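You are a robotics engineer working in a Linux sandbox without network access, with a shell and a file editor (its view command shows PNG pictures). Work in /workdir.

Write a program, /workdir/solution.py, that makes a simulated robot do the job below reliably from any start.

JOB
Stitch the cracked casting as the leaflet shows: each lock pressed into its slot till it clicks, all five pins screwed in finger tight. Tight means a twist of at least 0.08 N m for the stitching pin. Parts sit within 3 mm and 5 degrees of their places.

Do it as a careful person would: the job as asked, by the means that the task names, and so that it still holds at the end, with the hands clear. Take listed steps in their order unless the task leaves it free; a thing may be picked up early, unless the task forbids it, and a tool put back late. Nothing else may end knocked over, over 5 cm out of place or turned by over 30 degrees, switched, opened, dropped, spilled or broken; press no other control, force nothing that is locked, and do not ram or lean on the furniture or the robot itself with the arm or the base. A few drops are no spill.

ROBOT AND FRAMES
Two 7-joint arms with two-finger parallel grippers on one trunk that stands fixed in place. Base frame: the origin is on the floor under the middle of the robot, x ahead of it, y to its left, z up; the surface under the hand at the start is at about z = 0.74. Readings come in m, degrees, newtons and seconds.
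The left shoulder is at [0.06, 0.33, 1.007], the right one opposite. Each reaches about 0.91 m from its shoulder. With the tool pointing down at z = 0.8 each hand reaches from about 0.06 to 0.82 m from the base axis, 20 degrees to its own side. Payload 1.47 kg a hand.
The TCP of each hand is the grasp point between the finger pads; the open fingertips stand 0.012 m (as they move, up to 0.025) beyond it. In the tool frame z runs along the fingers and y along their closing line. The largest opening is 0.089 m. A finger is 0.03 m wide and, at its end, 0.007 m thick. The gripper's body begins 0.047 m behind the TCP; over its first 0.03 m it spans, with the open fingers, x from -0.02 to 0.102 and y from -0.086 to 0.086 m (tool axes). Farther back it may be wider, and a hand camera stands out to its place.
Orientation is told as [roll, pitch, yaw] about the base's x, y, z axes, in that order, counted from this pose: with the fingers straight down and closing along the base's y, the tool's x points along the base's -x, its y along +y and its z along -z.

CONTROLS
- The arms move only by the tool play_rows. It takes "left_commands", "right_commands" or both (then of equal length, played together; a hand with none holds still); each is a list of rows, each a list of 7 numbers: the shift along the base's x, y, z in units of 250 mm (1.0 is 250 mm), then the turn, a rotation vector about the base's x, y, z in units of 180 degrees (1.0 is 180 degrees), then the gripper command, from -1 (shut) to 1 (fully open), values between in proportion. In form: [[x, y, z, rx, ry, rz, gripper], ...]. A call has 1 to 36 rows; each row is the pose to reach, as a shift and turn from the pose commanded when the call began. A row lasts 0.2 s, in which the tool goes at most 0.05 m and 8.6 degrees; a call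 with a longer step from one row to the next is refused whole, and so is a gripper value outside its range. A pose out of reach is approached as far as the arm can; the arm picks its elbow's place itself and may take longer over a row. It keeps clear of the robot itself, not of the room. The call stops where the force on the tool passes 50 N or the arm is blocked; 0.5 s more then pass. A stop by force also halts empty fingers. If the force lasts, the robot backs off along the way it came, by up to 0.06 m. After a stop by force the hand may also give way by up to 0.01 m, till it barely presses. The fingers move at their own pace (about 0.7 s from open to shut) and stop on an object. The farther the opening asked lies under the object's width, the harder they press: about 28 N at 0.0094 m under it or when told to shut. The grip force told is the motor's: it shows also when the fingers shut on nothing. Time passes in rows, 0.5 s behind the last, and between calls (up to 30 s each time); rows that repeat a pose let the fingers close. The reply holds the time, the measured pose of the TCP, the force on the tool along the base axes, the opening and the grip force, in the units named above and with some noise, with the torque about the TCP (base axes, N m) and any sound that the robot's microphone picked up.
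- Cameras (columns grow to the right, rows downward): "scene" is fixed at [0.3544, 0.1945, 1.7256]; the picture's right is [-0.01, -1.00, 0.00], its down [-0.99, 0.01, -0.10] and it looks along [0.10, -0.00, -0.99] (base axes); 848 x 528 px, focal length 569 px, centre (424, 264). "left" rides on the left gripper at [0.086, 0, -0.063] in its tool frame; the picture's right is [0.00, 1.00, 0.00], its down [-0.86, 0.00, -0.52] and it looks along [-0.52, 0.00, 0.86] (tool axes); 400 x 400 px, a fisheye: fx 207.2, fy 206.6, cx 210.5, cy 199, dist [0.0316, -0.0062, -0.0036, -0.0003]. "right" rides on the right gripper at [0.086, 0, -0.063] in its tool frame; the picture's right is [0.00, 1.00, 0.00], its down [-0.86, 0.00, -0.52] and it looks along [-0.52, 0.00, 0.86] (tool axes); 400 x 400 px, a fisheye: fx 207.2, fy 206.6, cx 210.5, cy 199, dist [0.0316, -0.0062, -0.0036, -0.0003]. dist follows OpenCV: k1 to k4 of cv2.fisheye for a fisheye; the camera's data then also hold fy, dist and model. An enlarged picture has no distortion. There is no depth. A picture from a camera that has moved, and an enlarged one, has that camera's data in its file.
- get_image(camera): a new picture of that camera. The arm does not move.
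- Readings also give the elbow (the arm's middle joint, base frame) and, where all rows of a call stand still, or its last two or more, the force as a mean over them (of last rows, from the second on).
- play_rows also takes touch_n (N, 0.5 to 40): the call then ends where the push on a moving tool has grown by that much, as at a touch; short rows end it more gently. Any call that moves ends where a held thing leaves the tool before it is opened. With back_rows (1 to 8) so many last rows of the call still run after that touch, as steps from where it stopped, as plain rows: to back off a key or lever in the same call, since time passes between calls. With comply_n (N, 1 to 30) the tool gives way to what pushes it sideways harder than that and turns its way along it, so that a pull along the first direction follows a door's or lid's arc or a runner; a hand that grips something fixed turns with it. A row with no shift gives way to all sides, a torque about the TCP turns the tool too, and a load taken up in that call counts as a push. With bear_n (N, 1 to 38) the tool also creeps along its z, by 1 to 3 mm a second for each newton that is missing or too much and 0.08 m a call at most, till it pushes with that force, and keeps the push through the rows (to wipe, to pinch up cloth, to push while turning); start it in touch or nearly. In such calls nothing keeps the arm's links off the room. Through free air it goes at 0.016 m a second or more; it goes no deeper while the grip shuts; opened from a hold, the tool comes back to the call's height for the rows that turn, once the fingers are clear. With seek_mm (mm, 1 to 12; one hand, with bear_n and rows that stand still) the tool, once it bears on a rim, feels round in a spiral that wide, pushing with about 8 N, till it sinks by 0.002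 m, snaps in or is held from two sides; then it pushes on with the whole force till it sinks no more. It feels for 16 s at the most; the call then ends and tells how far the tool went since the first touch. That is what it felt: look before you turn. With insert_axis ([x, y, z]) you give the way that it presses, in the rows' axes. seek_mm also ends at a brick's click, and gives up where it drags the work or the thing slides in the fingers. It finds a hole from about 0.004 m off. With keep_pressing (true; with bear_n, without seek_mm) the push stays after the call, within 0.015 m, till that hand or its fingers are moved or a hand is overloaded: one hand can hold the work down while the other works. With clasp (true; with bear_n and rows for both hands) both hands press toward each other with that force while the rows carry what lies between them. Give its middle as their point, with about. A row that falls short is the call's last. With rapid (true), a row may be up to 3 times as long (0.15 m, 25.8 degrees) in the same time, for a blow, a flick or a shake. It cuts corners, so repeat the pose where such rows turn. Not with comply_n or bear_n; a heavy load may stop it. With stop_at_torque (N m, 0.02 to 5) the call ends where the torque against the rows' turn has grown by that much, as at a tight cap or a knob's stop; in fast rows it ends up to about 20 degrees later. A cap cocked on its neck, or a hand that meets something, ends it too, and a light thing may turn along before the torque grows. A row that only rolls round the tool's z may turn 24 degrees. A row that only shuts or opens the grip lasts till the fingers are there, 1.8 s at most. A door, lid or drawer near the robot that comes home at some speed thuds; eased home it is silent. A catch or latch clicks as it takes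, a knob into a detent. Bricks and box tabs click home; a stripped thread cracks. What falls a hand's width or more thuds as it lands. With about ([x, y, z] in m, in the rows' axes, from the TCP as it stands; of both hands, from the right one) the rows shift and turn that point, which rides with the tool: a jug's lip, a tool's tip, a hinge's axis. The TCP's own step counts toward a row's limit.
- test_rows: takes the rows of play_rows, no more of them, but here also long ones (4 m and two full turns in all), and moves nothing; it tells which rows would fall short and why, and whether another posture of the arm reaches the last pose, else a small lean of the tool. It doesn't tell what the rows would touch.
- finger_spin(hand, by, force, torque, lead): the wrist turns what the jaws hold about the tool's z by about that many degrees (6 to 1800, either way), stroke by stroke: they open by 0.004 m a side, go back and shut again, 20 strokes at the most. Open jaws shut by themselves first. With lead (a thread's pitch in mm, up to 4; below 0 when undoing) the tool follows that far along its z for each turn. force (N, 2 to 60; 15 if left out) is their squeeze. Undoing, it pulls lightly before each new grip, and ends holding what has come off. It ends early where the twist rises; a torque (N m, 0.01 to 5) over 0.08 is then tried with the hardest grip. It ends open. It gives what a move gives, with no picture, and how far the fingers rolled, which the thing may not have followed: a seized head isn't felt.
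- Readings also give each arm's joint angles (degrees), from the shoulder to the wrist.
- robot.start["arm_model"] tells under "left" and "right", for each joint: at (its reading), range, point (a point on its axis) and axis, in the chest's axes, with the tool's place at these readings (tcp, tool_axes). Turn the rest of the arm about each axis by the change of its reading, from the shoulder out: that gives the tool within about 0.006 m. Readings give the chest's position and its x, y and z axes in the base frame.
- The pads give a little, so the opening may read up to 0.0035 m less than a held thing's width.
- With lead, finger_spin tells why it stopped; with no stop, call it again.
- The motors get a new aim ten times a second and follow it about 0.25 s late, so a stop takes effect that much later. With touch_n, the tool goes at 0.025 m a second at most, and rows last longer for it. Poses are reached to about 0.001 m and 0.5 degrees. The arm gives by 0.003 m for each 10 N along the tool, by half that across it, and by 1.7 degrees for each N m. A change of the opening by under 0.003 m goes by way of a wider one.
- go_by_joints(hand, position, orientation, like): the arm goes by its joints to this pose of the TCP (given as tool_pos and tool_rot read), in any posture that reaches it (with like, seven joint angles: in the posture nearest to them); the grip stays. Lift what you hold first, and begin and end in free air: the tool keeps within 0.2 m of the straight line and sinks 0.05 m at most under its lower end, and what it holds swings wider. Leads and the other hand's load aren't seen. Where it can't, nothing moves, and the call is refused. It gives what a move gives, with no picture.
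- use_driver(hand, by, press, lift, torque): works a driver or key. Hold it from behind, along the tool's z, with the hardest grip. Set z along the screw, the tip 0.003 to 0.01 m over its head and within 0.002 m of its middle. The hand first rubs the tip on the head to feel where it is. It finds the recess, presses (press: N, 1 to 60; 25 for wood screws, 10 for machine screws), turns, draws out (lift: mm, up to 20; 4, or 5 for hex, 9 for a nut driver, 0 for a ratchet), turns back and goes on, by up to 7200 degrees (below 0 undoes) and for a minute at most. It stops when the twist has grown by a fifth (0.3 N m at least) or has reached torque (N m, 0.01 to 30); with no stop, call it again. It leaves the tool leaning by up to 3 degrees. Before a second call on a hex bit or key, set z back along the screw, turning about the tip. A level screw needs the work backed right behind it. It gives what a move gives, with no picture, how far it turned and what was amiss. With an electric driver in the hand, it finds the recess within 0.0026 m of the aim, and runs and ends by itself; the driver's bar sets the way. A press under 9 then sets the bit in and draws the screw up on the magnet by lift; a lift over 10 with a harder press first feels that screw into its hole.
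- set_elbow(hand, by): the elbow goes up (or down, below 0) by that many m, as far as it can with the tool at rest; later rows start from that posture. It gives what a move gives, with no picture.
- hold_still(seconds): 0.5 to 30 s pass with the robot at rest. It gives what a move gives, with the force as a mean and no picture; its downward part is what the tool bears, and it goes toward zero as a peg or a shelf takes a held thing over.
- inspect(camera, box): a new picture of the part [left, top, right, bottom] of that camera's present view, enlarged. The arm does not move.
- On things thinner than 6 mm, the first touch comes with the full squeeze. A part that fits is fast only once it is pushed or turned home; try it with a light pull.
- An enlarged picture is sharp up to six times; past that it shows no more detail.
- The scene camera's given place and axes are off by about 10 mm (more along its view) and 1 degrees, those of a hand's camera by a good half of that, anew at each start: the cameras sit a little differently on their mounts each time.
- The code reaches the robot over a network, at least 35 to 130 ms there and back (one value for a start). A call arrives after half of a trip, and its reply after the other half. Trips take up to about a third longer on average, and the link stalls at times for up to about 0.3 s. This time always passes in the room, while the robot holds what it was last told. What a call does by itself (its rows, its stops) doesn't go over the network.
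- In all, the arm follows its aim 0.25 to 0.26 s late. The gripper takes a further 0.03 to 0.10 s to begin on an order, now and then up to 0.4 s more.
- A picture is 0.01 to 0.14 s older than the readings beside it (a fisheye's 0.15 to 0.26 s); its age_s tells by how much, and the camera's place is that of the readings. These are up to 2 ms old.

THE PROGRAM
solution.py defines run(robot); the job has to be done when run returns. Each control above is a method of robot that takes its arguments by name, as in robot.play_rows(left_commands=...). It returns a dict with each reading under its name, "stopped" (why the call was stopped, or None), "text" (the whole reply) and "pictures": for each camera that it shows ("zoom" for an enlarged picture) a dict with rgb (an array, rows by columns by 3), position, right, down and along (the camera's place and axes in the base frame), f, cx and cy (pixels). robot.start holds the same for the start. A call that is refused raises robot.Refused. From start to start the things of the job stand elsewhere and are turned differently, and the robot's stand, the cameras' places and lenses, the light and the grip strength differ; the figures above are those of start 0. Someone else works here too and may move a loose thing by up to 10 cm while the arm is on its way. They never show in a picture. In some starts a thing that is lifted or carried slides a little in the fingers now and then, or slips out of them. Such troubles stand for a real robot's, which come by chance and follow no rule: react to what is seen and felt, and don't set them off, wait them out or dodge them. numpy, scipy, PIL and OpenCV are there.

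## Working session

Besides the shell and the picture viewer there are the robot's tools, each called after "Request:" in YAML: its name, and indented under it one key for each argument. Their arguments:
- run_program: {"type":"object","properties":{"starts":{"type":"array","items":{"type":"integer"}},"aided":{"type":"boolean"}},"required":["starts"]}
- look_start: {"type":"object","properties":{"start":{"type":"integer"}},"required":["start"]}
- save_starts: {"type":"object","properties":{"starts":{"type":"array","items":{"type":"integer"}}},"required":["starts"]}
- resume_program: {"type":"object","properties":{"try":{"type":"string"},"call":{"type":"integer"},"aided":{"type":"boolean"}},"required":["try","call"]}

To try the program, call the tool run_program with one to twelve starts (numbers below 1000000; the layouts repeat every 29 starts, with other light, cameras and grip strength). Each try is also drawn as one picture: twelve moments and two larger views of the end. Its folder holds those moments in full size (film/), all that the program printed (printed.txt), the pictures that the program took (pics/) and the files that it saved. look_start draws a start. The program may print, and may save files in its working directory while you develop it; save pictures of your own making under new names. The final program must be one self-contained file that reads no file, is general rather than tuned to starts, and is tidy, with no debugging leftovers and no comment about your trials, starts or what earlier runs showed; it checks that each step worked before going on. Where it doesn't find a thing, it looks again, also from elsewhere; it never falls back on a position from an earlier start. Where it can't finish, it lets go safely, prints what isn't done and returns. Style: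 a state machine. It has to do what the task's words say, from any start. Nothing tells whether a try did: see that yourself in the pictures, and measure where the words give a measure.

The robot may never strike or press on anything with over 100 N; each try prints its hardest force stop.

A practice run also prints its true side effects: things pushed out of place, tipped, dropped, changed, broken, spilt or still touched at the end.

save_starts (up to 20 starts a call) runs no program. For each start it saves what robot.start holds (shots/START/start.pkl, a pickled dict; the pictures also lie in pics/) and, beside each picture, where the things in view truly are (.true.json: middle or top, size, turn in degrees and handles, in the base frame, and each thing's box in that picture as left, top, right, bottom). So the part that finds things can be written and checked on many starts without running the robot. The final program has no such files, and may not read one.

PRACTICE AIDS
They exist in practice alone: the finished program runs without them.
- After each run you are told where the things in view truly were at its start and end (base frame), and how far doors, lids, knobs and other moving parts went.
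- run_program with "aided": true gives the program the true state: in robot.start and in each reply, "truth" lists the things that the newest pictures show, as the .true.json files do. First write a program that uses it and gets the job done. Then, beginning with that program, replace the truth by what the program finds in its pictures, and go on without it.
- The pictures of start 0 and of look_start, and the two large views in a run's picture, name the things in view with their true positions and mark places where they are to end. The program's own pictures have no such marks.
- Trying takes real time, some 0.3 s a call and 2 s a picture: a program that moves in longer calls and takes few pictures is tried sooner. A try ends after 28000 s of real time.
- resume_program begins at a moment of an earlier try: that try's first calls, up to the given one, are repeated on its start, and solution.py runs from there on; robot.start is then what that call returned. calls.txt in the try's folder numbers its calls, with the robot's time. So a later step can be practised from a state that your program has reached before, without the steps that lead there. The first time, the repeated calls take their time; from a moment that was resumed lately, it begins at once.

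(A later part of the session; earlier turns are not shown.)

```bash
cd /workdir; cat src/d_casting.py src/e_parts.py
```

```text
# ---------------------------------------------------------------------------- finding the casting

def level_grid(centre, radius, step):
    """Square grid of points on a level plane, with x growing along its columns and y along its rows."""
    steps = np.arange(-round(radius / step), round(radius / step) + 1) * step
    return centre + np.stack([*np.meshgrid(steps, steps), np.zeros((len(steps), len(steps)))], -1)


@lru_cache(maxsize=None)
def casting_template(yaw, step):
    """The pattern of slots and holes from above, and the mask of the plate round it."""
    points = level_grid(np.zeros(3), 0.14, step) @ turn([0, 0, yaw])
    centres = [(x + offset, y) for lobes, x, y in SLOTS for offset in lobe_places(lobes)] + list(HOLES)
    nearest = np.linalg.norm(points[:, :, None, :2] - np.array(centres), axis=-1).min(-1)
    pattern = np.clip((SLOT_RADIUS - nearest) / step + 0.5, 0, 1)
    plate = np.all(np.abs(points[..., :2]) < np.array(PLATE_HALF) - 0.005, -1)
    return np.float32(pattern), np.uint8(plate)


def match_casting(view, centre, radius, yaws, step):
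    """Where the casting seems to be in one view, at the height of centre, and how well it matches."""
    points = level_grid(centre, radius + 0.14, step)
    warmth = np.clip(np.maximum(view.layer("red") - 0.03, -0.1 - view.layer("blue")), 0, 0.22)
    picture = view.sample(warmth * view.layer("clear"), view.project(points))
    picture[::2, ::2] += 0.01
    best = (-1.0, None)
    for yaw in yaws:
        pattern, plate = casting_template(round(yaw), step)
        scores = np.nan_to_num(cv2.matchTemplate(picture, pattern, cv2.TM_CCOEFF_NORMED, mask=plate), posinf=0)
        _, score, _, (column, row) = cv2.minMaxLoc(scores)
        if score > best[0]:
            best = (score, pose(points[row + len(plate) // 2, column + len(plate) // 2], turn([0, 0, round(yaw)])))
    return best


def match_casting_near(view, casting, radius):
    """As match_casting, for a camera whose height is in doubt, near an expected pose."""
    yaws = heading(casting[:3, 0]) + np.arange(-4, 5, 2)
    return max((match_casting(view, casting[:3, 3] + UP * rise, radius, yaws, 0.002)
                for rise in np.arange(-0.018, 0.02, 0.006)), key=lambda match: match[0])


def balance_colours(lens, views, castings):
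    """Set the camera's gains so that the casting's plate comes out grey."""
    plate = corners(np.linspace(-0.045, 0.045, 10), np.linspace(-0.12, 0.12, 25), [0])
    samples = []
    for view, casting in zip(views, castings):
        pixels = view.project(apply(casting, plate))
        seen = view.sample(view.layer("clear"), pixels) > 0.9
        colours = np.array([view.sample(np.float32(view.picture["rgb"][..., i]), pixels[seen]) for i in range(3)]).T
        samples.append((colours / (colours.mean(1, keepdims=True) + 1))[colours.max(1) < 245])
    if sum(map(len, samples)) > 20:
        gains = 1 / np.median(np.vstack(samples), 0)
        lens.gains = gains / gains.mean()
    for view in views:
        view.cache.clear()


def casting_marks(view, casting, filled, others=()):
    """Two outlines in the casting's axes: the rims of its empty seats, and the locks in the filled ones.

    others lists shape and pose of further parts that may hide them.
    """
    def merged(outlines, hidden):
        points, normals = np.vstack([o.points for o in outlines]), np.vstack([o.normals for o in outlines])
        hidden = np.float32(cv2.dilate(hidden, np.ones((9, 9), np.uint8)))
        seen = view.sample(hidden, view.project(apply(casting, points))) < 0.1
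        return outlines[0]._replace(points=points[seen], normals=normals[seen], where=casting[:3, 3])

    hidden = view.cover([], casting)
    for shape, frame in [*others, *((PIN, seat.frame(casting, seat.depth)) for seat in filled if seat.shape is PIN)]:
        hidden |= view.cover(shape.pieces, frame)
    locks, covered = [], hidden.copy()
    for seat in filled:
        if seat.shape is not PIN:
            frame = seat.frame(casting, seat.depth)
            outline = silhouette(view, seat.shape, frame, casting[2, 3] + 0.0015)
            locks.append(outline._replace(points=apply(inverse(casting) @ frame, outline.points)))
            covered |= view.cover(seat.shape.pieces, frame)
    rims = [rim_outline(view, casting, seat.rim) for seat in SEATS if seat not in filled]
    return [merged(outlines, mask) for outlines, mask in ((rims, covered), (locks, hidden)) if outlines]


def calibrate(lens, views, casting, casting_doubt, filled=()):
    """Fit the camera's mount and the casting's pose to views of the casting; None if they do not agree."""
    spread = np.r_[[0.008] * 3, [0.8] * 3, casting_doubt, casting_doubt, 0, 0, 0, 200 * casting_doubt]
    matches = [(view, *match_casting_near(view, casting, 0.04)) for view in views]
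    matches = [(view, seeming) for view, score, seeming in matches if score > 0.3]
    if len(matches) < 2:
        return None
    marks = corners((-0.03, 0.03), (-0.06, 0.06), [0])
    seen = [view.project(apply(seeming, marks)) for view, seeming in matches]

    def project(values, view, points):
        return view.project(apply(moved(casting, values[6:]), points), view.tool @ nudged(lens.given, values[:6]))

    def misses(shares):
        return np.concatenate([shares] + [(project(shares * spread, view, marks) - pixels).ravel()
                                          / (0.001 * view.scale(casting[:3, 3]))
                                          for (view, _), pixels in zip(matches, seen)])

    def outlines(values):
        lens.mount = nudged(lens.given, values[:6])
        return [max(casting_marks(view, moved(casting, values[6:]), filled), key=lambda outline: len(outline.points))
                for view, _ in matches]

    before = lens.mount
    values, support = fit_edges(outlines, lambda values, outline: project(values, outline.view, outline.points),
                                spread, (0.004, 0.003, 0.002, 0.002, 0.001, 0.001, 0.0006, 0.0006),
                                least_squares(misses, np.zeros(12), loss="soft_l1").x * spread)
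    if sum(share > (0.42 if filled else 0.6) for share in support) < max(2, 0.6 * len(support)):
        lens.mount = before
        return None
    lens.doubt, lens.calibrated = 0.0008, True
    balance_colours(lens, views, [moved(casting, values[6:])] * len(views))
    return moved(casting, values[6:])


def refit_casting(view, casting, filled, others):
    """The casting's pose as this view shows it, near the one expected; None if it is not there."""
    marks = casting_marks(view, casting, filled, others)
    values, support = fit_edges(lambda values: marks,
                                lambda values, outline: view.project(apply(moved(casting, values), outline.points)),
                                (0.002, 0.002, 0, 0, 0, 0.2), (0.004, 0.003, 0.002, 0.001, 0.0006, 0.0006))
    counts = [len(outline.points) for outline in marks]
    if sum(counts) < 30:
        return casting
    return moved(casting, values) if np.dot(support, counts) > 0.42 * sum(counts) else None


# ---------------------------------------------------------------------------- finding the parts

class Sighting(namedtuple("Sighting", "shape frame area likeness support")):
    """A part's pose, with how much of its colour it explains, how pure that is, and how well its edges fit."""

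    @property
    def sure(self):
        return self.likeness > 0.3 and self.support > 0.5

    @property
    def middle(self):
        return apply(self.frame, self.shape.middle)

    @property
    def stands_on_mat(self):
        return self.frame[2, 2] > 0.999 and abs(self.middle[2] - self.shape.half[2] - TABLE) < 0.0015


def judge(shape, frame, views, evidence, support):
    """The sighting of a part at this pose; evidence holds a likeness image for each view."""
    total = covered = 0.0
    for view, likeness in zip(views, evidence):
        mask = view.cover(shape.pieces, frame) * view.layer("clear")
        total += float(np.sum(mask * likeness)) / view.focal.prod()
        covered += float(mask.sum()) / view.focal.prod()
    support = [share for share in support if share > 0] or [0.0]
    return Sighting(shape, frame, total, total / max(covered, 1e-4), float(np.mean(support)))


def fit_part(shape, frame, views, spread, yaw=0.0, above=-1.0):
    """Refine a part's pose on its edges. spread is for a shift and a turn in level axes of this yaw."""
    axes = turn([0, 0, yaw])

    def trial(values):
        return moved(frame, np.r_[axes @ values[:3], axes @ values[3:]])

    values, support = fit_edges(lambda values: [silhouette(view, shape, trial(values), above) for view in views],
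                                lambda values, outline: outline.view.project(apply(trial(values), outline.points)),
                                spread, (0.003, 0.002, 0.0012, 0.0008, 0.0006))
    return trial(values), support


def fit_resting(shape, frame, views, evidence):
    """The best sighting near a pose in which the part keeps its height and its lean."""
    starts = [frame] if shape is not PIN else [frame, frame @ pose(np.zeros(3), turn([0, 0, 30]))]
    fits = [fit_part(shape, start, views, (0.003, 0.003, 0.0003, 0, 0, 20)) for start in starts]
    frame, support = max(fits, key=lambda fit: sum(fit[1]))
    return judge(shape, frame, views, evidence, support)


def fill(view, likeness, shape, frame, shifts):
    """How much of the likeness image a part would cover, shifted by each of these from its pose."""
    step = max(1, round(0.0022 * view.scale(frame[:3, 3])))
    rows, columns = np.nonzero(view.cover(shape.pieces, frame)[::step, ::step])
    offsets = view.project(frame[:3, 3] + shifts) - view.project(frame[:3, 3])
    return view.sample(likeness, offsets[:, None] + step * np.c_[columns, rows]).sum(1) * step ** 2 / view.focal.prod()


def guess_poses(shapes, views, evidence, centre, radius, levels):
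    """The few shapes and resting poses round centre that best cover the parts' colour in all views."""
    smooth = [cv2.GaussianBlur(likeness, (0, 0), 0.0007 * view.scale(centre))
              for view, likeness in zip(views, evidence)]
    shifts, guesses = grid(radius, 0.002), []
    for shape, level in product(shapes, levels):
        for index, axes in enumerate(shape.rests):
            frame = pose(np.r_[centre[:2] - (axes @ shape.middle)[:2], level + shape.rest_height(axes)], axes)
            areas = sum(fill(view, likeness, shape, frame, shifts) for view, likeness in zip(views, smooth))
            favour = 1.25 if index < len(shape.upright) else 1.0
            guesses.append((favour * areas.max(), shape, shifted(frame, shifts[areas.argmax()])))
    guesses.sort(key=lambda guess: -guess[0])
    chosen = []
    for area, shape, frame in guesses:
        if area > max(0.6 * guesses[0][0], 0) and len(chosen) < 6 and all(
                kind is not shape or distance(frame, other) > 0.008 or np.linalg.norm(turn_between(frame, other)) > 25
                for kind, other in chosen):
            chosen.append((shape, frame))
    return chosen


def overturned(frame):
    return nudged(frame, [0, 0, 0, 180, 0, 0])


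def step_on_top(shape, frame, view):
    """Whether a standing lock shows the step along its bottom: a dark line just inside the rim of its upper face."""
    red, size = np.float32(view.picture["rgb"][..., 0]), 2 * round(0.0007 * view.scale(frame[:3, 3])) + 1
    lines = cv2.morphologyEx(red, cv2.MORPH_BLACKHAT, cv2.getStructuringElement(cv2.MORPH_ELLIPSE, (size, size)))
    points, outward = np.hsplit(shape.top_rim, 2)
    pixels = view.project(apply(frame, points - np.arange(0.0004, 0.0015, 0.0001)[:, None, None] * outward))
    darkest = view.sample(lines * view.layer("clear"), pixels).max(0)
    return np.percentile(darkest, 80) > 0.14 * np.median(view.sample(red, pixels))


def step_at_top_end(shape, frame, view):
    """Whether a lock that lies on its side shows that step at the end to which its z points."""
    xs = np.arange(-shape.half[0], shape.half[0], 0.0002)[5:-5]
    aside = np.abs(xs[:, None] - lobe_places(len(shape.pieces) - 1)).min(1)
    ys = np.sign(frame[2, 1]) * np.sqrt(np.maximum(LOBE_RADIUS ** 2 - aside ** 2, WEB_HALF ** 2))
    zs = np.outer([1, -1], LOCK_HEIGHT / 2 - LEAD_IN * np.array([0.7, 1.1, 1.5, 1.9]))
    points = np.stack(np.broadcast_arrays(xs[:, None, None], ys[:, None, None], zs), -1)
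    shades = view.sample(view.layer("rgb")[1], view.project(apply(frame, points)))
    at_top, at_bottom = np.abs(np.diff(shades)).mean((0, 2))
    return at_top > at_bottom


def right_way_up(lock, view):
    """The sighting of a lock, with its z set away from the step along its bottom."""
    frame = overturned(lock.frame) if lock.frame[2, 2] < -0.7 else lock.frame
    wrong = (step_on_top if frame[2, 2] > 0.7 else step_at_top_end)(lock.shape, frame, view)
    return lock._replace(frame=overturned(frame) if wrong else frame)


def fit_freely(part, views, evidence):
    """A sighting refined in all six freedoms, where that fits clearly better: the part may lean on something."""
    if part.support > 0.65:
        return part
    level = unit(np.cross(UP, part.frame[:3, part.shape.half.argmax()]))
    fits = [fit_part(part.shape, moved(part.frame, np.r_[UP * abs(tilt) / 3000, tilt * level]), views,
                     (0.003, 0.003, 0.004, 15, 15, 15)) for tilt in (0, 12, -12, 25, -25)]
    frame, support = max(fits, key=lambda fit: sum(fit[1]))
    return judge(part.shape, frame, views, evidence, support) if np.mean(support) > part.support + 0.12 else part


def locate(guesses, views, evidence, possible):
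    """The possible sighting, near one of these shapes and poses, that best explains the views; or None."""
    sightings = sorted((fit_resting(shape, frame, views, evidence) for shape, frame in guesses),
                       key=lambda sighting: -sighting.area * (0.1 + sighting.support))
    if len(views) > 1:
        sightings = [fit_freely(sighting, views, evidence) for sighting in sightings[:2]]
    best = max(filter(possible, sightings), key=lambda sighting: sighting.area * (0.1 + sighting.support), default=None)
    if best is None or best.shape is PIN:
        return best
    return right_way_up(best, max(views, key=lambda view: view.scale(best.middle)))


def best_fit(shape, starts, views, spread, yaw=0.0, above=-1.0):
    """The best sighting that fits from any of these poses."""
    evidence = [view.layer(shape.colour) for view in views]
    fits = [fit_part(shape, start, views, spread, yaw, above) for start in starts]
    return max((judge(shape, frame, views, evidence, support) for frame, support in fits),
               key=lambda sighting: sighting.support + 0.5 * sighting.likeness)


def locate_held(shape, frame, view, felt):
    """A part between the fingers, which may have slid or swung in their plane from the pose expected.

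    One picture hardly tells a sag from a shift along the pads; a sag is likelier, unless the height has been felt.
    """
    yaw, (across, spin) = tool_yaw(view.tool), (0.0, 8) if shape is PIN else (0.001, 0.5)
    along, sag = (0.003, 0.0) if felt else (0.0003, 0.003)
    plain = best_fit(shape, [frame], [view], (along, across, sag, 0, 0.4, spin), yaw)
    if plain.support > (0.75 if felt else 0.42):
        return plain
    axes = turn([0, 0, yaw])
    shifts = [[0, 0, -2 * sag]] + [[x, 0, 0] for x in (-0.01, -0.005, 0, 0.005, 0.01)]
    starts = [moved(frame, np.r_[axes @ shift, axes @ [0, swing, 0]])
              for shift, swing in product(shifts, (-24, -12, 0, 12, 24))]
    slid = best_fit(shape, starts, [view], (0.004, across, sag, 0, 10, spin), yaw)
    return slid if slid.support > plain.support + 0.15 else plain


def locate_seated(seat, casting, view):
    """The part in a seat, at whatever depth."""
    spins = (0, 20, 40) if seat.shape is PIN else (0,)
    starts = [seat.frame(casting, depth) @ pose(np.zeros(3), turn([0, 0, spin]))
              for depth, spin in product(np.arange(seat.home_depth, 0.002, -0.0045), spins)]
    spread = (0.0003, 0.0003, 0.004, 0, 0, 15 if seat.shape is PIN else 0.5)
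    return best_fit(seat.shape, starts, [view], spread, above=casting[2, 3] + 0.0015)
```

```bash
cd /workdir; cat src/f_bench.py src/g_hand.py
```

```text
# ---------------------------------------------------------------------------- the work place

def from_above(views, layer, points):
    """A layer at these points, mainly from the views that look most steeply at them; 0 where none shows them."""
    total, weights = 0.0, 1e-5
    for view in views:
        pixels = view.project(points)
        weight = view.sample(view.layer("clear"), pixels) * unit(view.camera[:3, 3] - points)[..., 2] ** 10
        total, weights = total + weight * view.sample(view.layer(layer), pixels), weights + weight
    return np.float32(total / weights)


def match_block(image, points, half, yaws, allowed):
    """The score and pose of the rectangle that is best set off from its surroundings in an image of points."""
    best = (0.0, None)
    around = level_grid(np.zeros(3), math.hypot(*half) + 0.02, points[0, 1, 0] - points[0, 0, 0])
    for yaw in yaws:
        beyond = (np.abs(around @ turn([0, 0, yaw]))[..., :2] - half).max(-1)
        inside, band = beyond < 0, (beyond >= 0) & (beyond < 0.016)
        scores = cv2.filter2D(image, -1, inside / inside.sum() - band / band.sum()) * allowed / 2
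        if scores.max() > best[0]:
            best = (scores.max(), pose(points.reshape(-1, 3)[scores.argmax()], turn([0, 0, yaw])))
    return best


class Bench:
    """What is known of the work place: its large things, the loose parts, and the parts in their seats."""

    def __init__(self):
        self.casting = self.mat = self.rack = self.leaflet = None
        self.views = []  # the wide views that the map is made of
        self.loose, self.doubted = [], []  # sightings, and places where one was not borne out
        self.filled, self.done = set(), set()  # seats with a part in them, and those where it is home

    def map_out(self, view):
        """Find the mat, the foot of the leaflet and the rack, with the help of one more wide view."""
        views = self.views = self.views[:7] + [view]
        plane = pose([*self.casting[:2, 3], TABLE], self.casting[:3, :3])
        local = level_grid(np.zeros(3), 0.6, 0.004)
        points = apply(plane, local)
        mat = from_above(views, "mat", points)
        labels, count = ndimage.label(ndimage.binary_opening(mat > 0, iterations=2))
        if not count:
            return
        spots = local[labels == 1 + np.bincount(labels.ravel())[1:].argmax()]
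        low, high = spots.min(0), spots.max(0)
        if self.mat is not None:
            known = apply(inverse(plane) @ self.mat.frame, [-self.mat.half, self.mat.half])
            low, high = np.minimum(low, known.min(0)), np.maximum(high, known.max(0))
        self.mat = Box(plane @ pose((low + high) / 2), (high - low) / 2)

        behind = self.mat.spans(points, -0.02) & (points[..., 0] > self.casting[0, 3] + LUGS_HALF[0])
        ahead = -heading(plane[:3, 0])
        score, strip = match_block(-mat, local, (0.016, LEAFLET_HALF_WIDTH), ahead + np.arange(-25, 26), behind)
        if score > 0.3:
            self.leaflet = plane @ strip @ pose([-0.016, 0, 0])

        wood = from_above(views, "wood", points + UP * 2 * RACK_HALF[2]) * self.mat.spans(points)
        score, rack = match_block(wood, local, RACK_HALF[:2], range(0, 180, 3), self.mat.spans(points))
        if score > 0.6:
            self.rack = Box(shifted(plane @ rack, UP * RACK_HALF[2]), np.array(RACK_HALF))

    def track_casting(self, view, held=()):
        """Follow the casting, which is not fixed, in a close view of it. Tells whether it is there."""
        casting = refit_casting(view, self.casting, self.filled,
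                                [*held, *((part.shape, part.frame) for part in self.loose)])
        self.casting = self.casting if casting is None else casting
        return casting is not None

    def platforms(self):
        """The things that a part can lie on, besides the mat."""
        plate = Box(self.casting @ pose([0, 0, -CASTING_HEIGHT / 2]), np.array([*PLATE_HALF, CASTING_HEIGHT / 2]))
        return [plate] + ([] if self.rack is None else [self.rack])

    def leaflet_box(self):
        face = self.leaflet @ pose(np.zeros(3), turn([0, -LEAFLET_SLOPE, 0]))
        half = np.array([LEAFLET_FACE / 2, LEAFLET_HALF_WIDTH + 0.005, 0.07])
        return Box(face @ pose(half * [1, 0, -1]), half)

    def parts(self, without=()):
        """Shape and pose of each known part, but for these sightings and seats."""
        loose = [(part.shape, part.frame) for part in self.loose if not any(part is other for other in without)]
        return loose + [(seat.shape, seat.frame(self.casting, seat.home_depth if seat in self.done else seat.depth))
                        for seat in self.filled if not any(seat is other for other in without)]

    def obstacles(self, without=()):
        """Boxes round all that stands on the table, what may stand beside the mat, and the wall behind it."""
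        if self.casting is None:
            return []
        boxes = self.platforms() + [shape.box(frame) for shape, frame in self.parts(without)]
        boxes.append(Box(self.casting @ pose([0, 0, LUGS_HALF[2] - CASTING_HEIGHT]), np.array(LUGS_HALF)))
        if self.leaflet is not None:
            boxes.append(self.leaflet_box())
        if self.mat is not None and self.mat.half[1] > 0.33:
            boxes += [Box(self.mat.frame @ pose([0, side * (self.mat.half[1] + 0.24), 0]), np.array([0.6, 0.2, 0.055]))
                      for side in (-1, 1)]
        if self.mat is not None and self.mat.half[0] > 0.28:
            boxes.append(Box(self.mat.frame @ pose([self.mat.half[0] + 0.1, 0, 0]), np.array([0.1, 1.0, 1.0])))
        return boxes

    def levels(self, point, radius):
        """Heights of the surfaces on which a part near this point may rest."""
        locks = [seat.shape.box(seat.frame(self.casting, seat.depth)) for seat in self.done if seat.shape is not PIN]
        tops = sorted({round(box.top, 3) for box in self.platforms() + locks if box.spans(point, radius)})
        return tops + [TABLE] * (not any(box.spans(point, -radius - 0.01) for box in self.platforms()))

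    def evidence(self, view, colour, without=()):
        """A view's likeness to a colour, less what the other known parts explain."""
        known = np.zeros(view.layer(colour).shape, np.uint8)
        for shape, frame in self.parts(without):
            size = 2 * math.ceil(0.002 * view.scale(frame[:3, 3])) + 1
            known |= cv2.dilate(view.cover(shape.pieces, frame), np.ones((size, size), np.uint8))
        return np.where(known, np.minimum(view.layer(colour), 0), view.layer(colour))

    def spots(self, view, colour, thorough):
        """Places where a wide view shows this colour unexplained; on the casting and the mat's edge if thorough."""
        likeness = self.evidence(view, colour)
        if self.leaflet is not None:
            box = self.leaflet_box()
            skin = taper(*[((-box.half[0], box.half[0]), (-box.half[1], box.half[1]), z)
                           for z in (-box.half[2], box.half[2] + 0.004)], 0.02)
            skin = apply(box.frame, skin)
            likeness = likeness * (1 - view.cover([skin[skin[:, 2] > TABLE - 0.005]], np.eye(4)))
        points = level_grid(np.array([*view.camera[:2, 3], TABLE + 0.015]), 1.15 * (view.camera[2, 3] - TABLE), 0.002)
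        found = (view.sample(likeness, view.project(points)) > 0.3) & self.mat.spans(points, 0.01)
        labels, count = ndimage.label(ndimage.binary_closing(ndimage.binary_opening(found), iterations=2))
        blobs = [points[labels == label] for label in range(1, count + 1)]
        around = ring(0.045 if colour == "gold" else 0.02, 0.0)
        places = [blob.mean(0) for blob in blobs if 12 <= len(blob) <= 1500
                  and view.sample(view.layer("clear"), view.project(blob.mean(0) + around)).mean() > 0.85]
        plain = [self.mat.spans(place, -0.02) and not self.platforms()[0].spans(place, 0.008) for place in places]
        return [*compress(places, plain), *compress(places, np.logical_not(plain) & thorough)]

    def can_rest(self, part, without=()):
        """Whether a part could stay so: one that leans needs something to lean on."""
        skin = apply(part.frame, part.shape.skin)
        if skin[:, 2].min() < TABLE - 0.002:
            return False
        if np.abs(part.frame[2, :3]).max() > 0.97 or (part.shape is PIN and abs(part.frame[2, 2]) < 0.25):
            return True
        return any(box.top > skin[:, 2].min() + 0.003 and box.distances(skin).min() < 0.008
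                   for box in self.obstacles(without))

    def sight(self, colour, views, centre, radius, earlier=()):
        """The part of this colour that the views show round centre, or None. earlier holds its last sighting."""
        evidence = [self.evidence(view, colour, earlier) for view in views]
        shapes = [shape for shape in (PIN, *LOCKS.values()) if shape.colour == colour]
        guesses = guess_poses(shapes, views, evidence, centre, radius, self.levels(centre, radius))
        guesses += [(part.shape, part.frame) for part in earlier]
        return locate(guesses, views, evidence, lambda part: part.likeness > 0.3 and self.can_rest(part, earlier))

    def note(self, colour, view, spot, thorough):
        """Take note of the part, loose or in a seat, that a close view of a spot shows."""
        for seat in SEATS:
            if (seat not in self.filled and seat.shape.colour == colour
                    and math.hypot(*(seat.frame(self.casting, 0)[:3, 3] - spot)[:2]) < 0.018):
                part = locate_seated(seat, self.casting, view)
                if part.sure and part.support > 0.7:
                    self.filled.add(seat)
                    return
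        part = self.sight(colour, [view], spot, 0.022)
        if part is not None and all(np.linalg.norm(part.middle - other.middle) > 0.008 for other in self.loose):
            doubts = sum(np.linalg.norm(part.middle - place) < 0.015 for place in self.doubted)
            wanted = thorough and part.likeness > 0.6 and part.shape in self.missing()
            if part.support > (0.33 if wanted else 0.5) + 0.1 * doubts:
                self.loose.append(part)

    def missing(self):
        """How many parts of each shape are neither seated nor known to lie anywhere."""
        return (Counter(seat.shape for seat in SEATS if seat not in self.filled)
                - Counter(part.shape for part in self.loose))

    def forget(self, part):
        self.loose = [other for other in self.loose if other is not part]

    def forget_vanished(self, view):
        """Drop the loose parts in whose place a view shows the bare mat."""
        for part in self.loose:
            mask = view.cover(part.shape.pieces, part.frame) * view.layer("clear") > 0
            if mask.sum() > 60 and np.mean(view.layer(part.shape.colour)[mask] < -0.9) > 0.75:
                self.forget(part)


# ---------------------------------------------------------------------------- an arm

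class Trouble(Exception):
    """A step did not work."""


def sweep(start, end, yaw_turn=None, step=ROW_SHIFT):
    """Poses, a row apart, on the straight way from start to end; yaw_turn tells which way round."""
    if yaw_turn is None:
        yaw_turn = wrap(tool_yaw(end) - tool_yaw(start))
    tilt = turn_between(start, pose(end[:3, 3], turn([0, 0, -yaw_turn]) @ end[:3, :3]))
    count = math.ceil(max(distance(start, end) / step, np.linalg.norm(tilt + UP * yaw_turn) / ROW_TURN, 1))
    return [pose(start[:3, 3] + share * (end - start)[:3, 3],
                 turn([0, 0, share * yaw_turn]) @ turn(share * tilt) @ start[:3, :3])
            for share in np.arange(1, count + 1) / count]


def lifted(tool, by):
    """The pose drawn back by so much, as steeply as can be in the plane of the finger pads."""
    return shifted(tool, by * unit(UP - tool[2, 1] * tool[:3, 1]))


class Hand:
    """One arm with its gripper and its camera. Moves are counted from the measured pose, so errors do not add up."""

    def __init__(self, robot, side):
        self.robot, self.side, self.sign = robot, side, 1 if side == "left" else -1
        self.shoulder = np.array(SHOULDER) * [1, self.sign, 1]
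        self.ease = pose([0.42, 0.25 * self.sign, 1.0], tool_axes(180))
        self.tool = self.opening = self.roll = self.force = None
        self.read(robot.start)
        self.asked, self.clicked = self.opening, False
        self.wide_picture = robot.start["pictures"][side]
        self.lens = Lens(self.wide_picture, self.tool)

    def read(self, reply):
        axes = Rotation.from_euler("xyz", reply[self.side + "_tool_rot"], degrees=True).as_matrix()
        self.tool = pose(reply[self.side + "_tool_pos"], axes @ TOOL_DOWN)
        self.opening, self.force = reply[self.side + "_grip_width"], np.array(reply[self.side + "_wrist_force"])
        self.roll = self.sign * reply[self.side + "_joint angles"][6]  # grows with the tool's yaw

    def call(self, control, **arguments):
        try:
            reply = getattr(self.robot, control)(**arguments)
        except self.robot.Refused as refusal:
            raise Trouble(f"{control} was refused: {refusal}") from refusal
        if self.side + "_tool_pos" in reply:
            self.read(reply)
        self.clicked |= any(line.startswith("heard") and ("snap" in line or "click" in line)
                            for line in reply["text"].splitlines())
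        return reply

    # What the arm can do

    def spare(self, tool):
        """How much farther the arm could stretch at this pose."""
        wrist = tool[:3, 3] - WRIST_BACK * tool[:3, 2] - self.shoulder
        along = wrist @ tool[:3, 2]
        return ARM_LENGTH - math.hypot(along, math.sqrt(max(wrist @ wrist - along ** 2, 0)) - WRIST_OFFSET)

    def pulled(self, tool, by):
        """The pose, drawn so far towards the shoulder on the level."""
        return shifted(tool, by * unit((self.shoulder - tool[:3, 3]) * [1, 1, 0]))

    def within_reach(self, tool, spare=0.015):
        for _ in range(4):
            tool = self.pulled(tool, max(spare - self.spare(tool), 0))
        return tool

    def bearing(self, tool):
        """The tool's yaw, counted from the direction in which the arm reaches."""
        return tool_yaw(tool) - heading(tool[:3, 3] - WRIST_BACK * tool[:3, 2] - self.shoulder)

    def roll_at(self, tool):
        """About where the last joint stands at this pose."""
        return wrap(self.bearing(tool) - 180)

    @property
    def flipped(self):
        """Whether the wrist has turned over, as it may where the tool passes the line of the forearm."""
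        return abs(wrap(self.roll - self.roll_at(self.tool))) > 70

    @property
    def at_ease(self):
        return distance(self.tool, self.ease) < 0.01 and not self.flipped

    def yaw_turns(self, goal):
        """The turns of the yaw that lead to a pose and that the last joint may allow, the safest first."""
        short = wrap(tool_yaw(goal) - tool_yaw(self.tool))
        roll = self.roll + short + wrap(self.bearing(goal) - self.bearing(self.tool) - short)
        ways = sorted((abs(roll + extra), short + extra) for extra in (-360, 0, 360))
        return [yaw_turn for end, yaw_turn in ways if end < 205]

    def rows(self, poses):
        rows, last = [], np.zeros(3)
        for tool in poses:
            short = turn_between(self.tool, tool)
            last = min(short, short - 360 * unit(short), key=lambda vector: np.linalg.norm(vector - last))
            rows.append([*((tool - self.tool)[:3, 3] / 0.25).tolist(), *(last / 180).tolist(),
                         float(np.clip(2 * self.asked / OPENING_MAX - 1, -1, 1))])
        return {self.side + "_commands": rows}

    def can_follow(self, poses):
        few = poses[::-math.ceil(len(poses) / 18)][::-1]
        return "every row is in reach" in self.call("test_rows", **self.rows(few))["text"]

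    # Moves

    def follow(self, poses, **options):
        """Play these poses, one a row. Tells why it stopped short, or None."""
        calls = math.ceil(len(poses) / ROWS_MAX)
        for part in np.array_split(np.array(poses), calls):
            reply = self.call("play_rows", **self.rows(part), **options)
            if reply["stopped"] or "out of reach" in reply["text"]:
                return reply["stopped"] or "out of reach"
        return None

    def move(self, goal, step=ROW_SHIFT, **options):
        return self.follow(sweep(self.tool, goal, step=step), **options)

    def shift(self, vector, step=ROW_SHIFT, **options):
        return self.move(shifted(self.tool, vector), step, **options)

    def grip(self, opening):
        self.asked = opening
        self.follow([self.tool])

    def unwind(self):
        """Rise clear of the work, and go by the joints into the arm's plain posture."""
        for height in (0.87, 0.95):
            self.move(self.within_reach(shifted(self.tool, UP * max(height - self.tool[2, 3], 0)), 0.004))
        self.shift([min(0.48 - self.tool[0, 3], 0), 0, 0])
        if self.tool[2, 3] < 0.9:
            raise Trouble(f"the {self.side} hand cannot rise")
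        self.call("go_by_joints", hand=self.side, position=self.ease[:3, 3].tolist(), orientation=[0, 0, 180],
                  like=PLAIN_POSTURE)
        self.steady()

    def relax(self):
        """Take the strain off the arm, which gives like a spring."""
        if np.linalg.norm(self.force) > 4:
            self.shift(self.force * ARM_GIVE)

    def twist(self, start, angle, sink=0.0, **options):
        """Roll the upright tool about its own axis from this pose on, sinking as it goes."""
        count = math.ceil(abs(angle) / ROW_ROLL)
        return self.follow([moved(start, share * np.array([0, 0, -sink, 0, 0, angle]))
                            for share in np.arange(int(start is self.tool), count + 1) / count], **options)

    def settle(self, goal, point, tolerance):
        """Work the tool into a pose till this point (tool axes) is so near its place on the level."""
        for attempt in range(8):
            miss, off = apply(goal, point) - apply(self.tool, point), turn_between(self.tool, goal)
            slack = 1 + 0.12 * attempt
            if math.hypot(*miss[:2]) < slack * tolerance and abs(miss[2]) < 0.0015 and np.abs(off).max() < 0.5 * slack:
                return
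            change = np.r_[(goal - self.tool)[:3, 3], off]
            self.move(moved(self.tool, change * (0.7 if attempt else 1.0)), 0.01)

    # Pictures

    def steady(self):
        for _ in range(4):
            before = self.tool
            self.call("hold_still", seconds=0.5)
            if distance(before, self.tool) < 0.0004:
                return

    def look(self, point=None, radius=0.0):
        """A wide view, or an enlarged one of so much round a point. The arm should be steady."""
        if point is None:
            picture = self.call("get_image", camera=self.side)["pictures"][self.side]
        else:
            wide = View(self.wide_picture, self.lens, self.tool, self.opening)
            size = np.array(self.wide_picture["rgb"].shape[1::-1])
            half = int(np.clip(radius * wide.scale(point), 25, 100))
            column, row = np.clip(wide.project(point), half, size - half).astype(int).tolist()
            box = [column - half, row - half, column + half, row + half]
            picture = self.call("inspect", camera=self.side, box=box)["pictures"]["zoom"]
        return View(picture, self.lens, self.tool, self.opening)
```

```bash
cd /workdir; cat src/h_plan.py
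```

```text
# ---------------------------------------------------------------------------- planning

Way = namedtuple("Way", "across width line depth cost aside", defaults=[0.0])
Grip = namedtuple("Grip", "cost hand part tool width opening held")
Place = namedtuple("Place", "cost tool seat frame")


@lru_cache(maxsize=None)
def gripper_points(opening_mm):
    """Points on the gripper's skin, with the extra room that each is to be given."""
    fingers, behind = map(np.vstack, gripper_pieces(opening_mm))
    return np.vstack([fingers, behind]), np.r_[np.zeros(len(fingers)), np.full(len(behind), 0.004)]


def gap(points, boxes, extra=0.0):
    """The least distance of these points from the table and the boxes, up to 0.02."""
    extra = np.broadcast_to(extra, len(points))
    least = min(0.02, (points[:, 2] - extra).min() - TABLE)
    for box in boxes:
        low = points[:, 2] < box.top + 0.024
        if low.any():
            least = min(least, (box.distances(points[low]) - extra[low]).min())
    return least


def gripper_gap(tool, opening, boxes):
    points, extra = gripper_points(round(1000 * opening))
    return gap(apply(tool, points), boxes, extra)


def over_floor(tool, openings, floor):
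    """The pose, lifted if need be till the fingers clear a surface at this height at both openings."""
    lowest = min(tool[2] @ [0, 0, fingertip(opening), 1] - np.abs(tool[2, :2]) @ [FINGER_HALF_WIDTH, opening / 2 + 0.007]
                 for opening in openings)
    return shifted(tool, UP * max(floor + 0.0018 - lowest, 0))


def letting_go(grip):
    """The openings before and after a part is let go."""
    return grip.width, min(grip.width + 0.008, OPENING_MAX)


def reach_cost(hand, tool, lift=HOVER):
    """What it costs to work at a pose and to leave it again; infinite if the arm cannot."""
    spare = min(hand.spare(tool), hand.spare(lifted(tool, lift)) + 0.004)
    if spare < 0.008 or tool_lean(tool) > 62:
        return math.inf
    return 150 * max(0.025 - spare, 0) + max(abs(hand.roll_at(tool)) - 135, 0) / 5


def room_cost(tool, openings, boxes):
    """What the lack of room round the gripper costs; infinite if it would touch."""
    if min(gripper_gap(tool, opening, boxes) for opening in openings) < 0.001:
        return math.inf
    return 700 * max(0.0055 - gripper_gap(shifted(tool, UP * 0.004), max(openings), boxes), 0)


def routes(hand, goal):
    """Ways to a pose: straight, then ever higher and ever closer to the robot."""
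    for height, pull in ((0, 0), (0.845, 0), (0.87, 0), (0.91, 0), (0.88, 0.07), (0.93, 0.14), (1.0, 0.2)):
        up, over = [hand.within_reach(shifted(tool, UP * (height - tool[2, 3])), 0.004) if tool[2, 3] < height else tool
                    for tool in (hand.tool, goal)]
        stations = [hand.tool, up, hand.pulled(up, pull), hand.pulled(over, pull), over, goal]
        for yaw_turn in hand.yaw_turns(goal):
            legs = [sweep(start, end, yaw_turn * (i == 2)) for i, (start, end) in enumerate(zip(stations, stations[1:]))
                    if i == 2 or distance(start, end) > 0.0005]
            yield [tool for leg in legs for tool in leg + leg[-1:]][:-1]


def plan_route(hand, goal, opening, boxes, load=None, then=()):
    """A clear way to a pose and on to the poses then, or None. load holds points in tool axes."""
    def room(tool):
        gripper = min(gripper_gap(tool, width, boxes) for width in {opening, round(hand.opening, 3)})
        return gripper if load is None else min(gripper, gap(apply(tool, load), boxes))

    needed, tests = min(0.012, room(hand.tool) - 0.001, room(goal) - 0.001), 0
    for route in routes(hand, goal):
        between = [shifted(b, (a - b)[:3, 3] / 2) for a, b in zip([hand.tool] + route, route)]
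        if tests < 6 and all(hand.spare(tool) > 0 for tool in route) and all(
                room(tool) >= needed for tool in route + between):
            tests += 1
            if hand.can_follow(route + list(then)):
                return route
    return None


def ways_to_grip(part):
    """The directions in which the fingers can close on a part, each with the line along which they meet it.

    depth is how far the fingertips go past that line's middle, which lies aside from the origin along z.
    """
    x, y, z = part.frame[:3, :3].T
    if part.shape is not PIN:
        line = z * LOCK_HEIGHT / 2
        ways = [Way(y, 2 * LOBE_RADIUS, line, 0.001, 0), Way(y, 2 * LOBE_RADIUS, line, -0.003, 2.5),
                Way(z, LOCK_HEIGHT, y * LOBE_RADIUS, 0.002, 1), Way(x, 2 * part.shape.half[0], line, 0.002, 5)]
    elif z[2] > 0.98:
        ways = [Way(turn(z * spin) @ y, HEAD_FLATS, z * HEAD_HALF, 0.0035, 0) for spin in (0, 60, 120)]
    else:
        level = unit(np.cross(UP, z))
        ways = [Way(level, 1.1 * HEAD_FLATS, z * HEAD_HALF, 0.0035, 0), Way(level, 0.0095, z * 0.008, 0.003, 4, -0.021),
                Way(z, 2 * PIN.half[2], level * 0.004, 0.003, 6, PIN.middle[2])]
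    return [way._replace(across=side * way.across) for way in ways if abs(way.across[2]) < 0.6 for side in (1, -1)]


def failure_cost(tool, failed):
    """Poses near those that failed before cost more."""
    return 5 * sum(distance(tool, other) < 0.02 and np.linalg.norm(turn_between(tool, other)) < 15 for other in failed)


def grip_styles(part):
    """Each way to grip with each pitch, bank, offset along the pads and play of the fingers, the plainest first."""
    lean = round(angle_between(part.frame[:3, 2], UP))
    pitches = {0, 12, -12, 24, -24, 35, -35, 45, 55} | ({lean, -lean} if 5 < lean < 50 else set())
    styles = product(ways_to_grip(part), pitches, (0, 10, -10, 20, -20), (0, 0.006, -0.006, 0.011, -0.011), (0.016, 0.008))
    return sorted(((way.cost + abs(pitch) / 12 + abs(bank) / 3 + 150 * abs(offset) + 1.2 * (play < 0.01),
                    way, pitch, bank, offset, play) for way, pitch, bank, offset, play in styles),
                  key=lambda style: style[0])


def make_grip(hand, part, cost, way, pitch, bank, offset, play):
    """The grip of this style; None if it is out of reach or holds too little of the part."""
    middle = apply(part.frame, UP * way.aside)
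    floor = max(part.frame[2, 3] - part.shape.rest_height(part.frame[:3, :3]), TABLE)
    yaw, opening = heading(way.across) - 90, min(way.width + play, OPENING_MAX)
    axes = tool_axes(yaw, pitch, math.degrees(math.asin(way.across[2])) + bank)
    tool = pose(middle - axes @ [offset, 0, fingertip(way.width) - way.depth], axes)
    if hand.spare(tool) < 0:
        return None
    tool = over_floor(tool, (way.width, opening), floor)
    line = apply(inverse(tool), middle + np.linspace(-1, 1, 33)[:, None] * way.line)
    on_pad = (np.abs(line[:, 0]) < FINGER_HALF_WIDTH) & (line[:, 2] < fingertip(way.width))
    overlap = 2 * np.linalg.norm(way.line) * on_pad.mean()
    if overlap < 0.004:
        return None
    cost += (reach_cost(hand, tool) + 500 * max(way.depth + 0.0075 - overlap, 0)
             + abs(hand.roll_at(tool) - hand.roll) / 150 + 2 * distance(tool, hand.tool))
    squared = pose(middle, turn(bank * turn([0, 0, yaw])[:, 0]) @ part.frame[:3, :3]) @ pose(-UP * way.aside)
    return Grip(cost, hand, part, tool, way.width, opening, inverse(tool) @ squared)


def spun(frame, spins):
    """The pose, turned about the vertical by each of these angles."""
    return [moved(frame, np.array([0, 0, 0, 0, 0, spin])) for spin in spins]


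def straightened(shape, held):
    """A part's pose in the tool, set along the tool's axis if it is that within what can be seen."""
    axis = np.sign(held[2, 2]) * UP
    if angle_between(held[:3, 2], axis) > 1.5:
        return held
    axes = turn(np.degrees(np.cross(held[:3, 2], axis))) @ held[:3, :3]
    return pose(apply(held, shape.foot) - axes @ shape.foot, axes)


def ready_to_screw(held):
    """Whether a pin held like this lies on the tool's axis."""
    return angle_between(held[:3, 2], -UP) < 0.5 and math.hypot(*held[:2, 3]) < 0.0018


def seat_places(bench, grip, seats):
    """Tool poses that put the part into one of these seats."""
    shape, hand = grip.part.shape, grip.hand
    for seat in seats:
        spins = range(0, 360, 20) if shape is PIN else (0, 180)
        for frame in spun(seat.frame(bench.casting, seat.depth), spins):
            exact = frame @ inverse(grip.held)
            tool = over_floor(exact, letting_go(grip), bench.casting[2, 3])
            cost = reach_cost(hand, tool, 0.04) + 300 * distance(tool, exact)
            if shape is PIN:
                cost += 10 * (np.linalg.norm(frame[:3, 3] - hand.shoulder) - 0.4)
                cost += max(60 - hand.roll_at(tool), 0) / 100 if ready_to_screw(grip.held) else 3
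            if seat.depth - distance(tool, exact) > 0.0035:
                yield Place(cost + abs(hand.roll_at(tool) - hand.roll_at(grip.tool)) / 150, tool, seat, frame)


def free_spots(bench, lead, boxes):
    """Places on the mat with room all round, which the leading arm reaches with ease."""
    points = apply(bench.mat.frame, grid(0.5, 0.03))
    points = points[bench.mat.spans(points, -0.06)]
    room = np.min([box.distances(points + UP * 0.005) for box in boxes], 0)
    if bench.leaflet is not None:
        room = np.minimum(room, bench.leaflet_box().distances(points + UP * 0.005) - 0.05)
    easy = np.array([lead.spare(pose(point + UP * 0.1, TOOL_DOWN)) > 0.05 for point in points])
    return points[easy & (room >= min(0.06, room[easy].max(initial=0) - 0.01))]


def mat_rests(bench, hand, lead, part):
    """Costs and poses for a part set down on the mat: upright, or so that it can be tipped by a quarter from there."""
    shape, lay, boxes, rests = part.shape, part.frame[:3, :3], bench.obstacles([part]), []
    lays = [] if lay[2, 2] > 0.9 else [(32, lay, 2)]  # each with its cost and its axis that is to come up next
    if lay[2, 2] < -0.9:
        lays = [(32, turn([90, 0, 0]), 2), (32, turn([-90, 0, 0]), 2), (60, lay, 1)]
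    spots = sorted(free_spots(bench, lead, boxes),
                   key=lambda spot: np.linalg.norm(spot - part.middle) + np.linalg.norm(spot - hand.shoulder))
    for spot in spots[:16:2]:
        rests += [(10, frame) for frame in spun(pose(spot + UP * shape.rest_height(np.eye(3))), range(0, 360, 30))]
        for cost, lay, axis in lays:
            for frame in spun(pose(spot + UP * shape.rest_height(lay), lay), range(0, 360, 30)):
                axes = tool_axes(heading(frame[:3, axis]), 55)
                tipping = over_floor(pose(spot - 0.016 * axes[:, 2], axes), [OPENING_MAX], TABLE + 0.004)
                effort = min(reach_cost(lead, tipping) + room_cost(tipping, [OPENING_MAX], boxes), 15)
                rests.append((cost + effort + angle_between(frame[:3, axis], -spot * [1, 1, 0]) / 20, frame))
    return rests


def mat_places(grip, rests):
    """Tool poses that set the part down in one of these poses."""
    shape, hand = grip.part.shape, grip.hand
    for cost, frame in rests:
        exact = frame @ inverse(grip.held)
        tool = over_floor(exact, letting_go(grip), TABLE)
        if distance(tool, exact) < (0.001 if shape is PIN else 0.012):
            way = 2 * distance(tool, grip.tool) + abs(hand.roll_at(tool) - hand.roll_at(grip.tool)) / 150
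            cost += 3 * (shape is PIN) + reach_cost(hand, tool) + 300 * distance(tool, exact) + way
            yield Place(cost, tool, None, frame)


def best_place(places, grip, boxes, failed=()):
    best = None
    for place in sorted(places, key=lambda place: place.cost):
        if place.cost >= (math.inf if best is None else best.cost):
            break
        cost = place.cost + room_cost(place.tool, letting_go(grip), boxes) + failure_cost(place.tool, failed)
        if cost < (math.inf if best is None else best.cost):
            best = place._replace(cost=cost)
    return best


def plan_place(bench, grip, seats, rests, failed=()):
    """Where a part in this grip is best put: into a seat if that can be done, else on the mat."""
    boxes = bench.obstacles([grip.part])
    place = best_place(seat_places(bench, grip, seats), grip, boxes, failed)
    if place is None or place.cost > 14:
        place = best_place([*mat_places(grip, rests), *filter(None, [place])], grip, boxes, failed)
    return place


def plan_grip(bench, hand, part, seats, rests, failed, bound=math.inf):
    """The cheapest grip on a part, counting where it can be put; None if all cost more than bound."""
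    boxes, best, onward = bench.obstacles([part]), None, {}
    for style in grip_styles(part):
        if style[0] >= bound:
            break
        grip = make_grip(hand, part, *style)
        if grip is None:
            continue
        kind = (grip.width, *grip.held[:3, 2].round(1), *grip.held[:3, 3].round(3))
        if grip.cost + onward.get(kind, 0) >= bound:
            continue
        cost = grip.cost + room_cost(grip.tool, (grip.width, grip.opening), boxes) + failure_cost(grip.tool, failed)
        if cost < bound:
            if kind not in onward:
                place = plan_place(bench, grip, seats, rests)
                onward[kind] = math.inf if place is None else place.cost
            if cost + onward[kind] < bound:
                bound = cost + onward[kind]
                best = grip._replace(cost=bound)
    return best


def plan_upright(bench, hand, seat, yaws, height, opening, roll=None):
    """The best pose, of these yaws, with the tool upright over a seat and its fingertips at this height."""
    position = apply(bench.casting, [seat.x, seat.y, 0]) * [1, 1, 0] + UP * (height + fingertip(opening))
    boxes, roll = bench.obstacles([seat]), hand.roll if roll is None else roll
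    tools = [pose(position, tool_axes(yaw)) for yaw in yaws]
    costs = [reach_cost(hand, tool, 0.04) + room_cost(tool, [opening], boxes) + abs(hand.roll_at(tool) - roll) / 60
             for tool in tools]
    return tools[np.argmin(costs)] if min(costs) < math.inf else None
```

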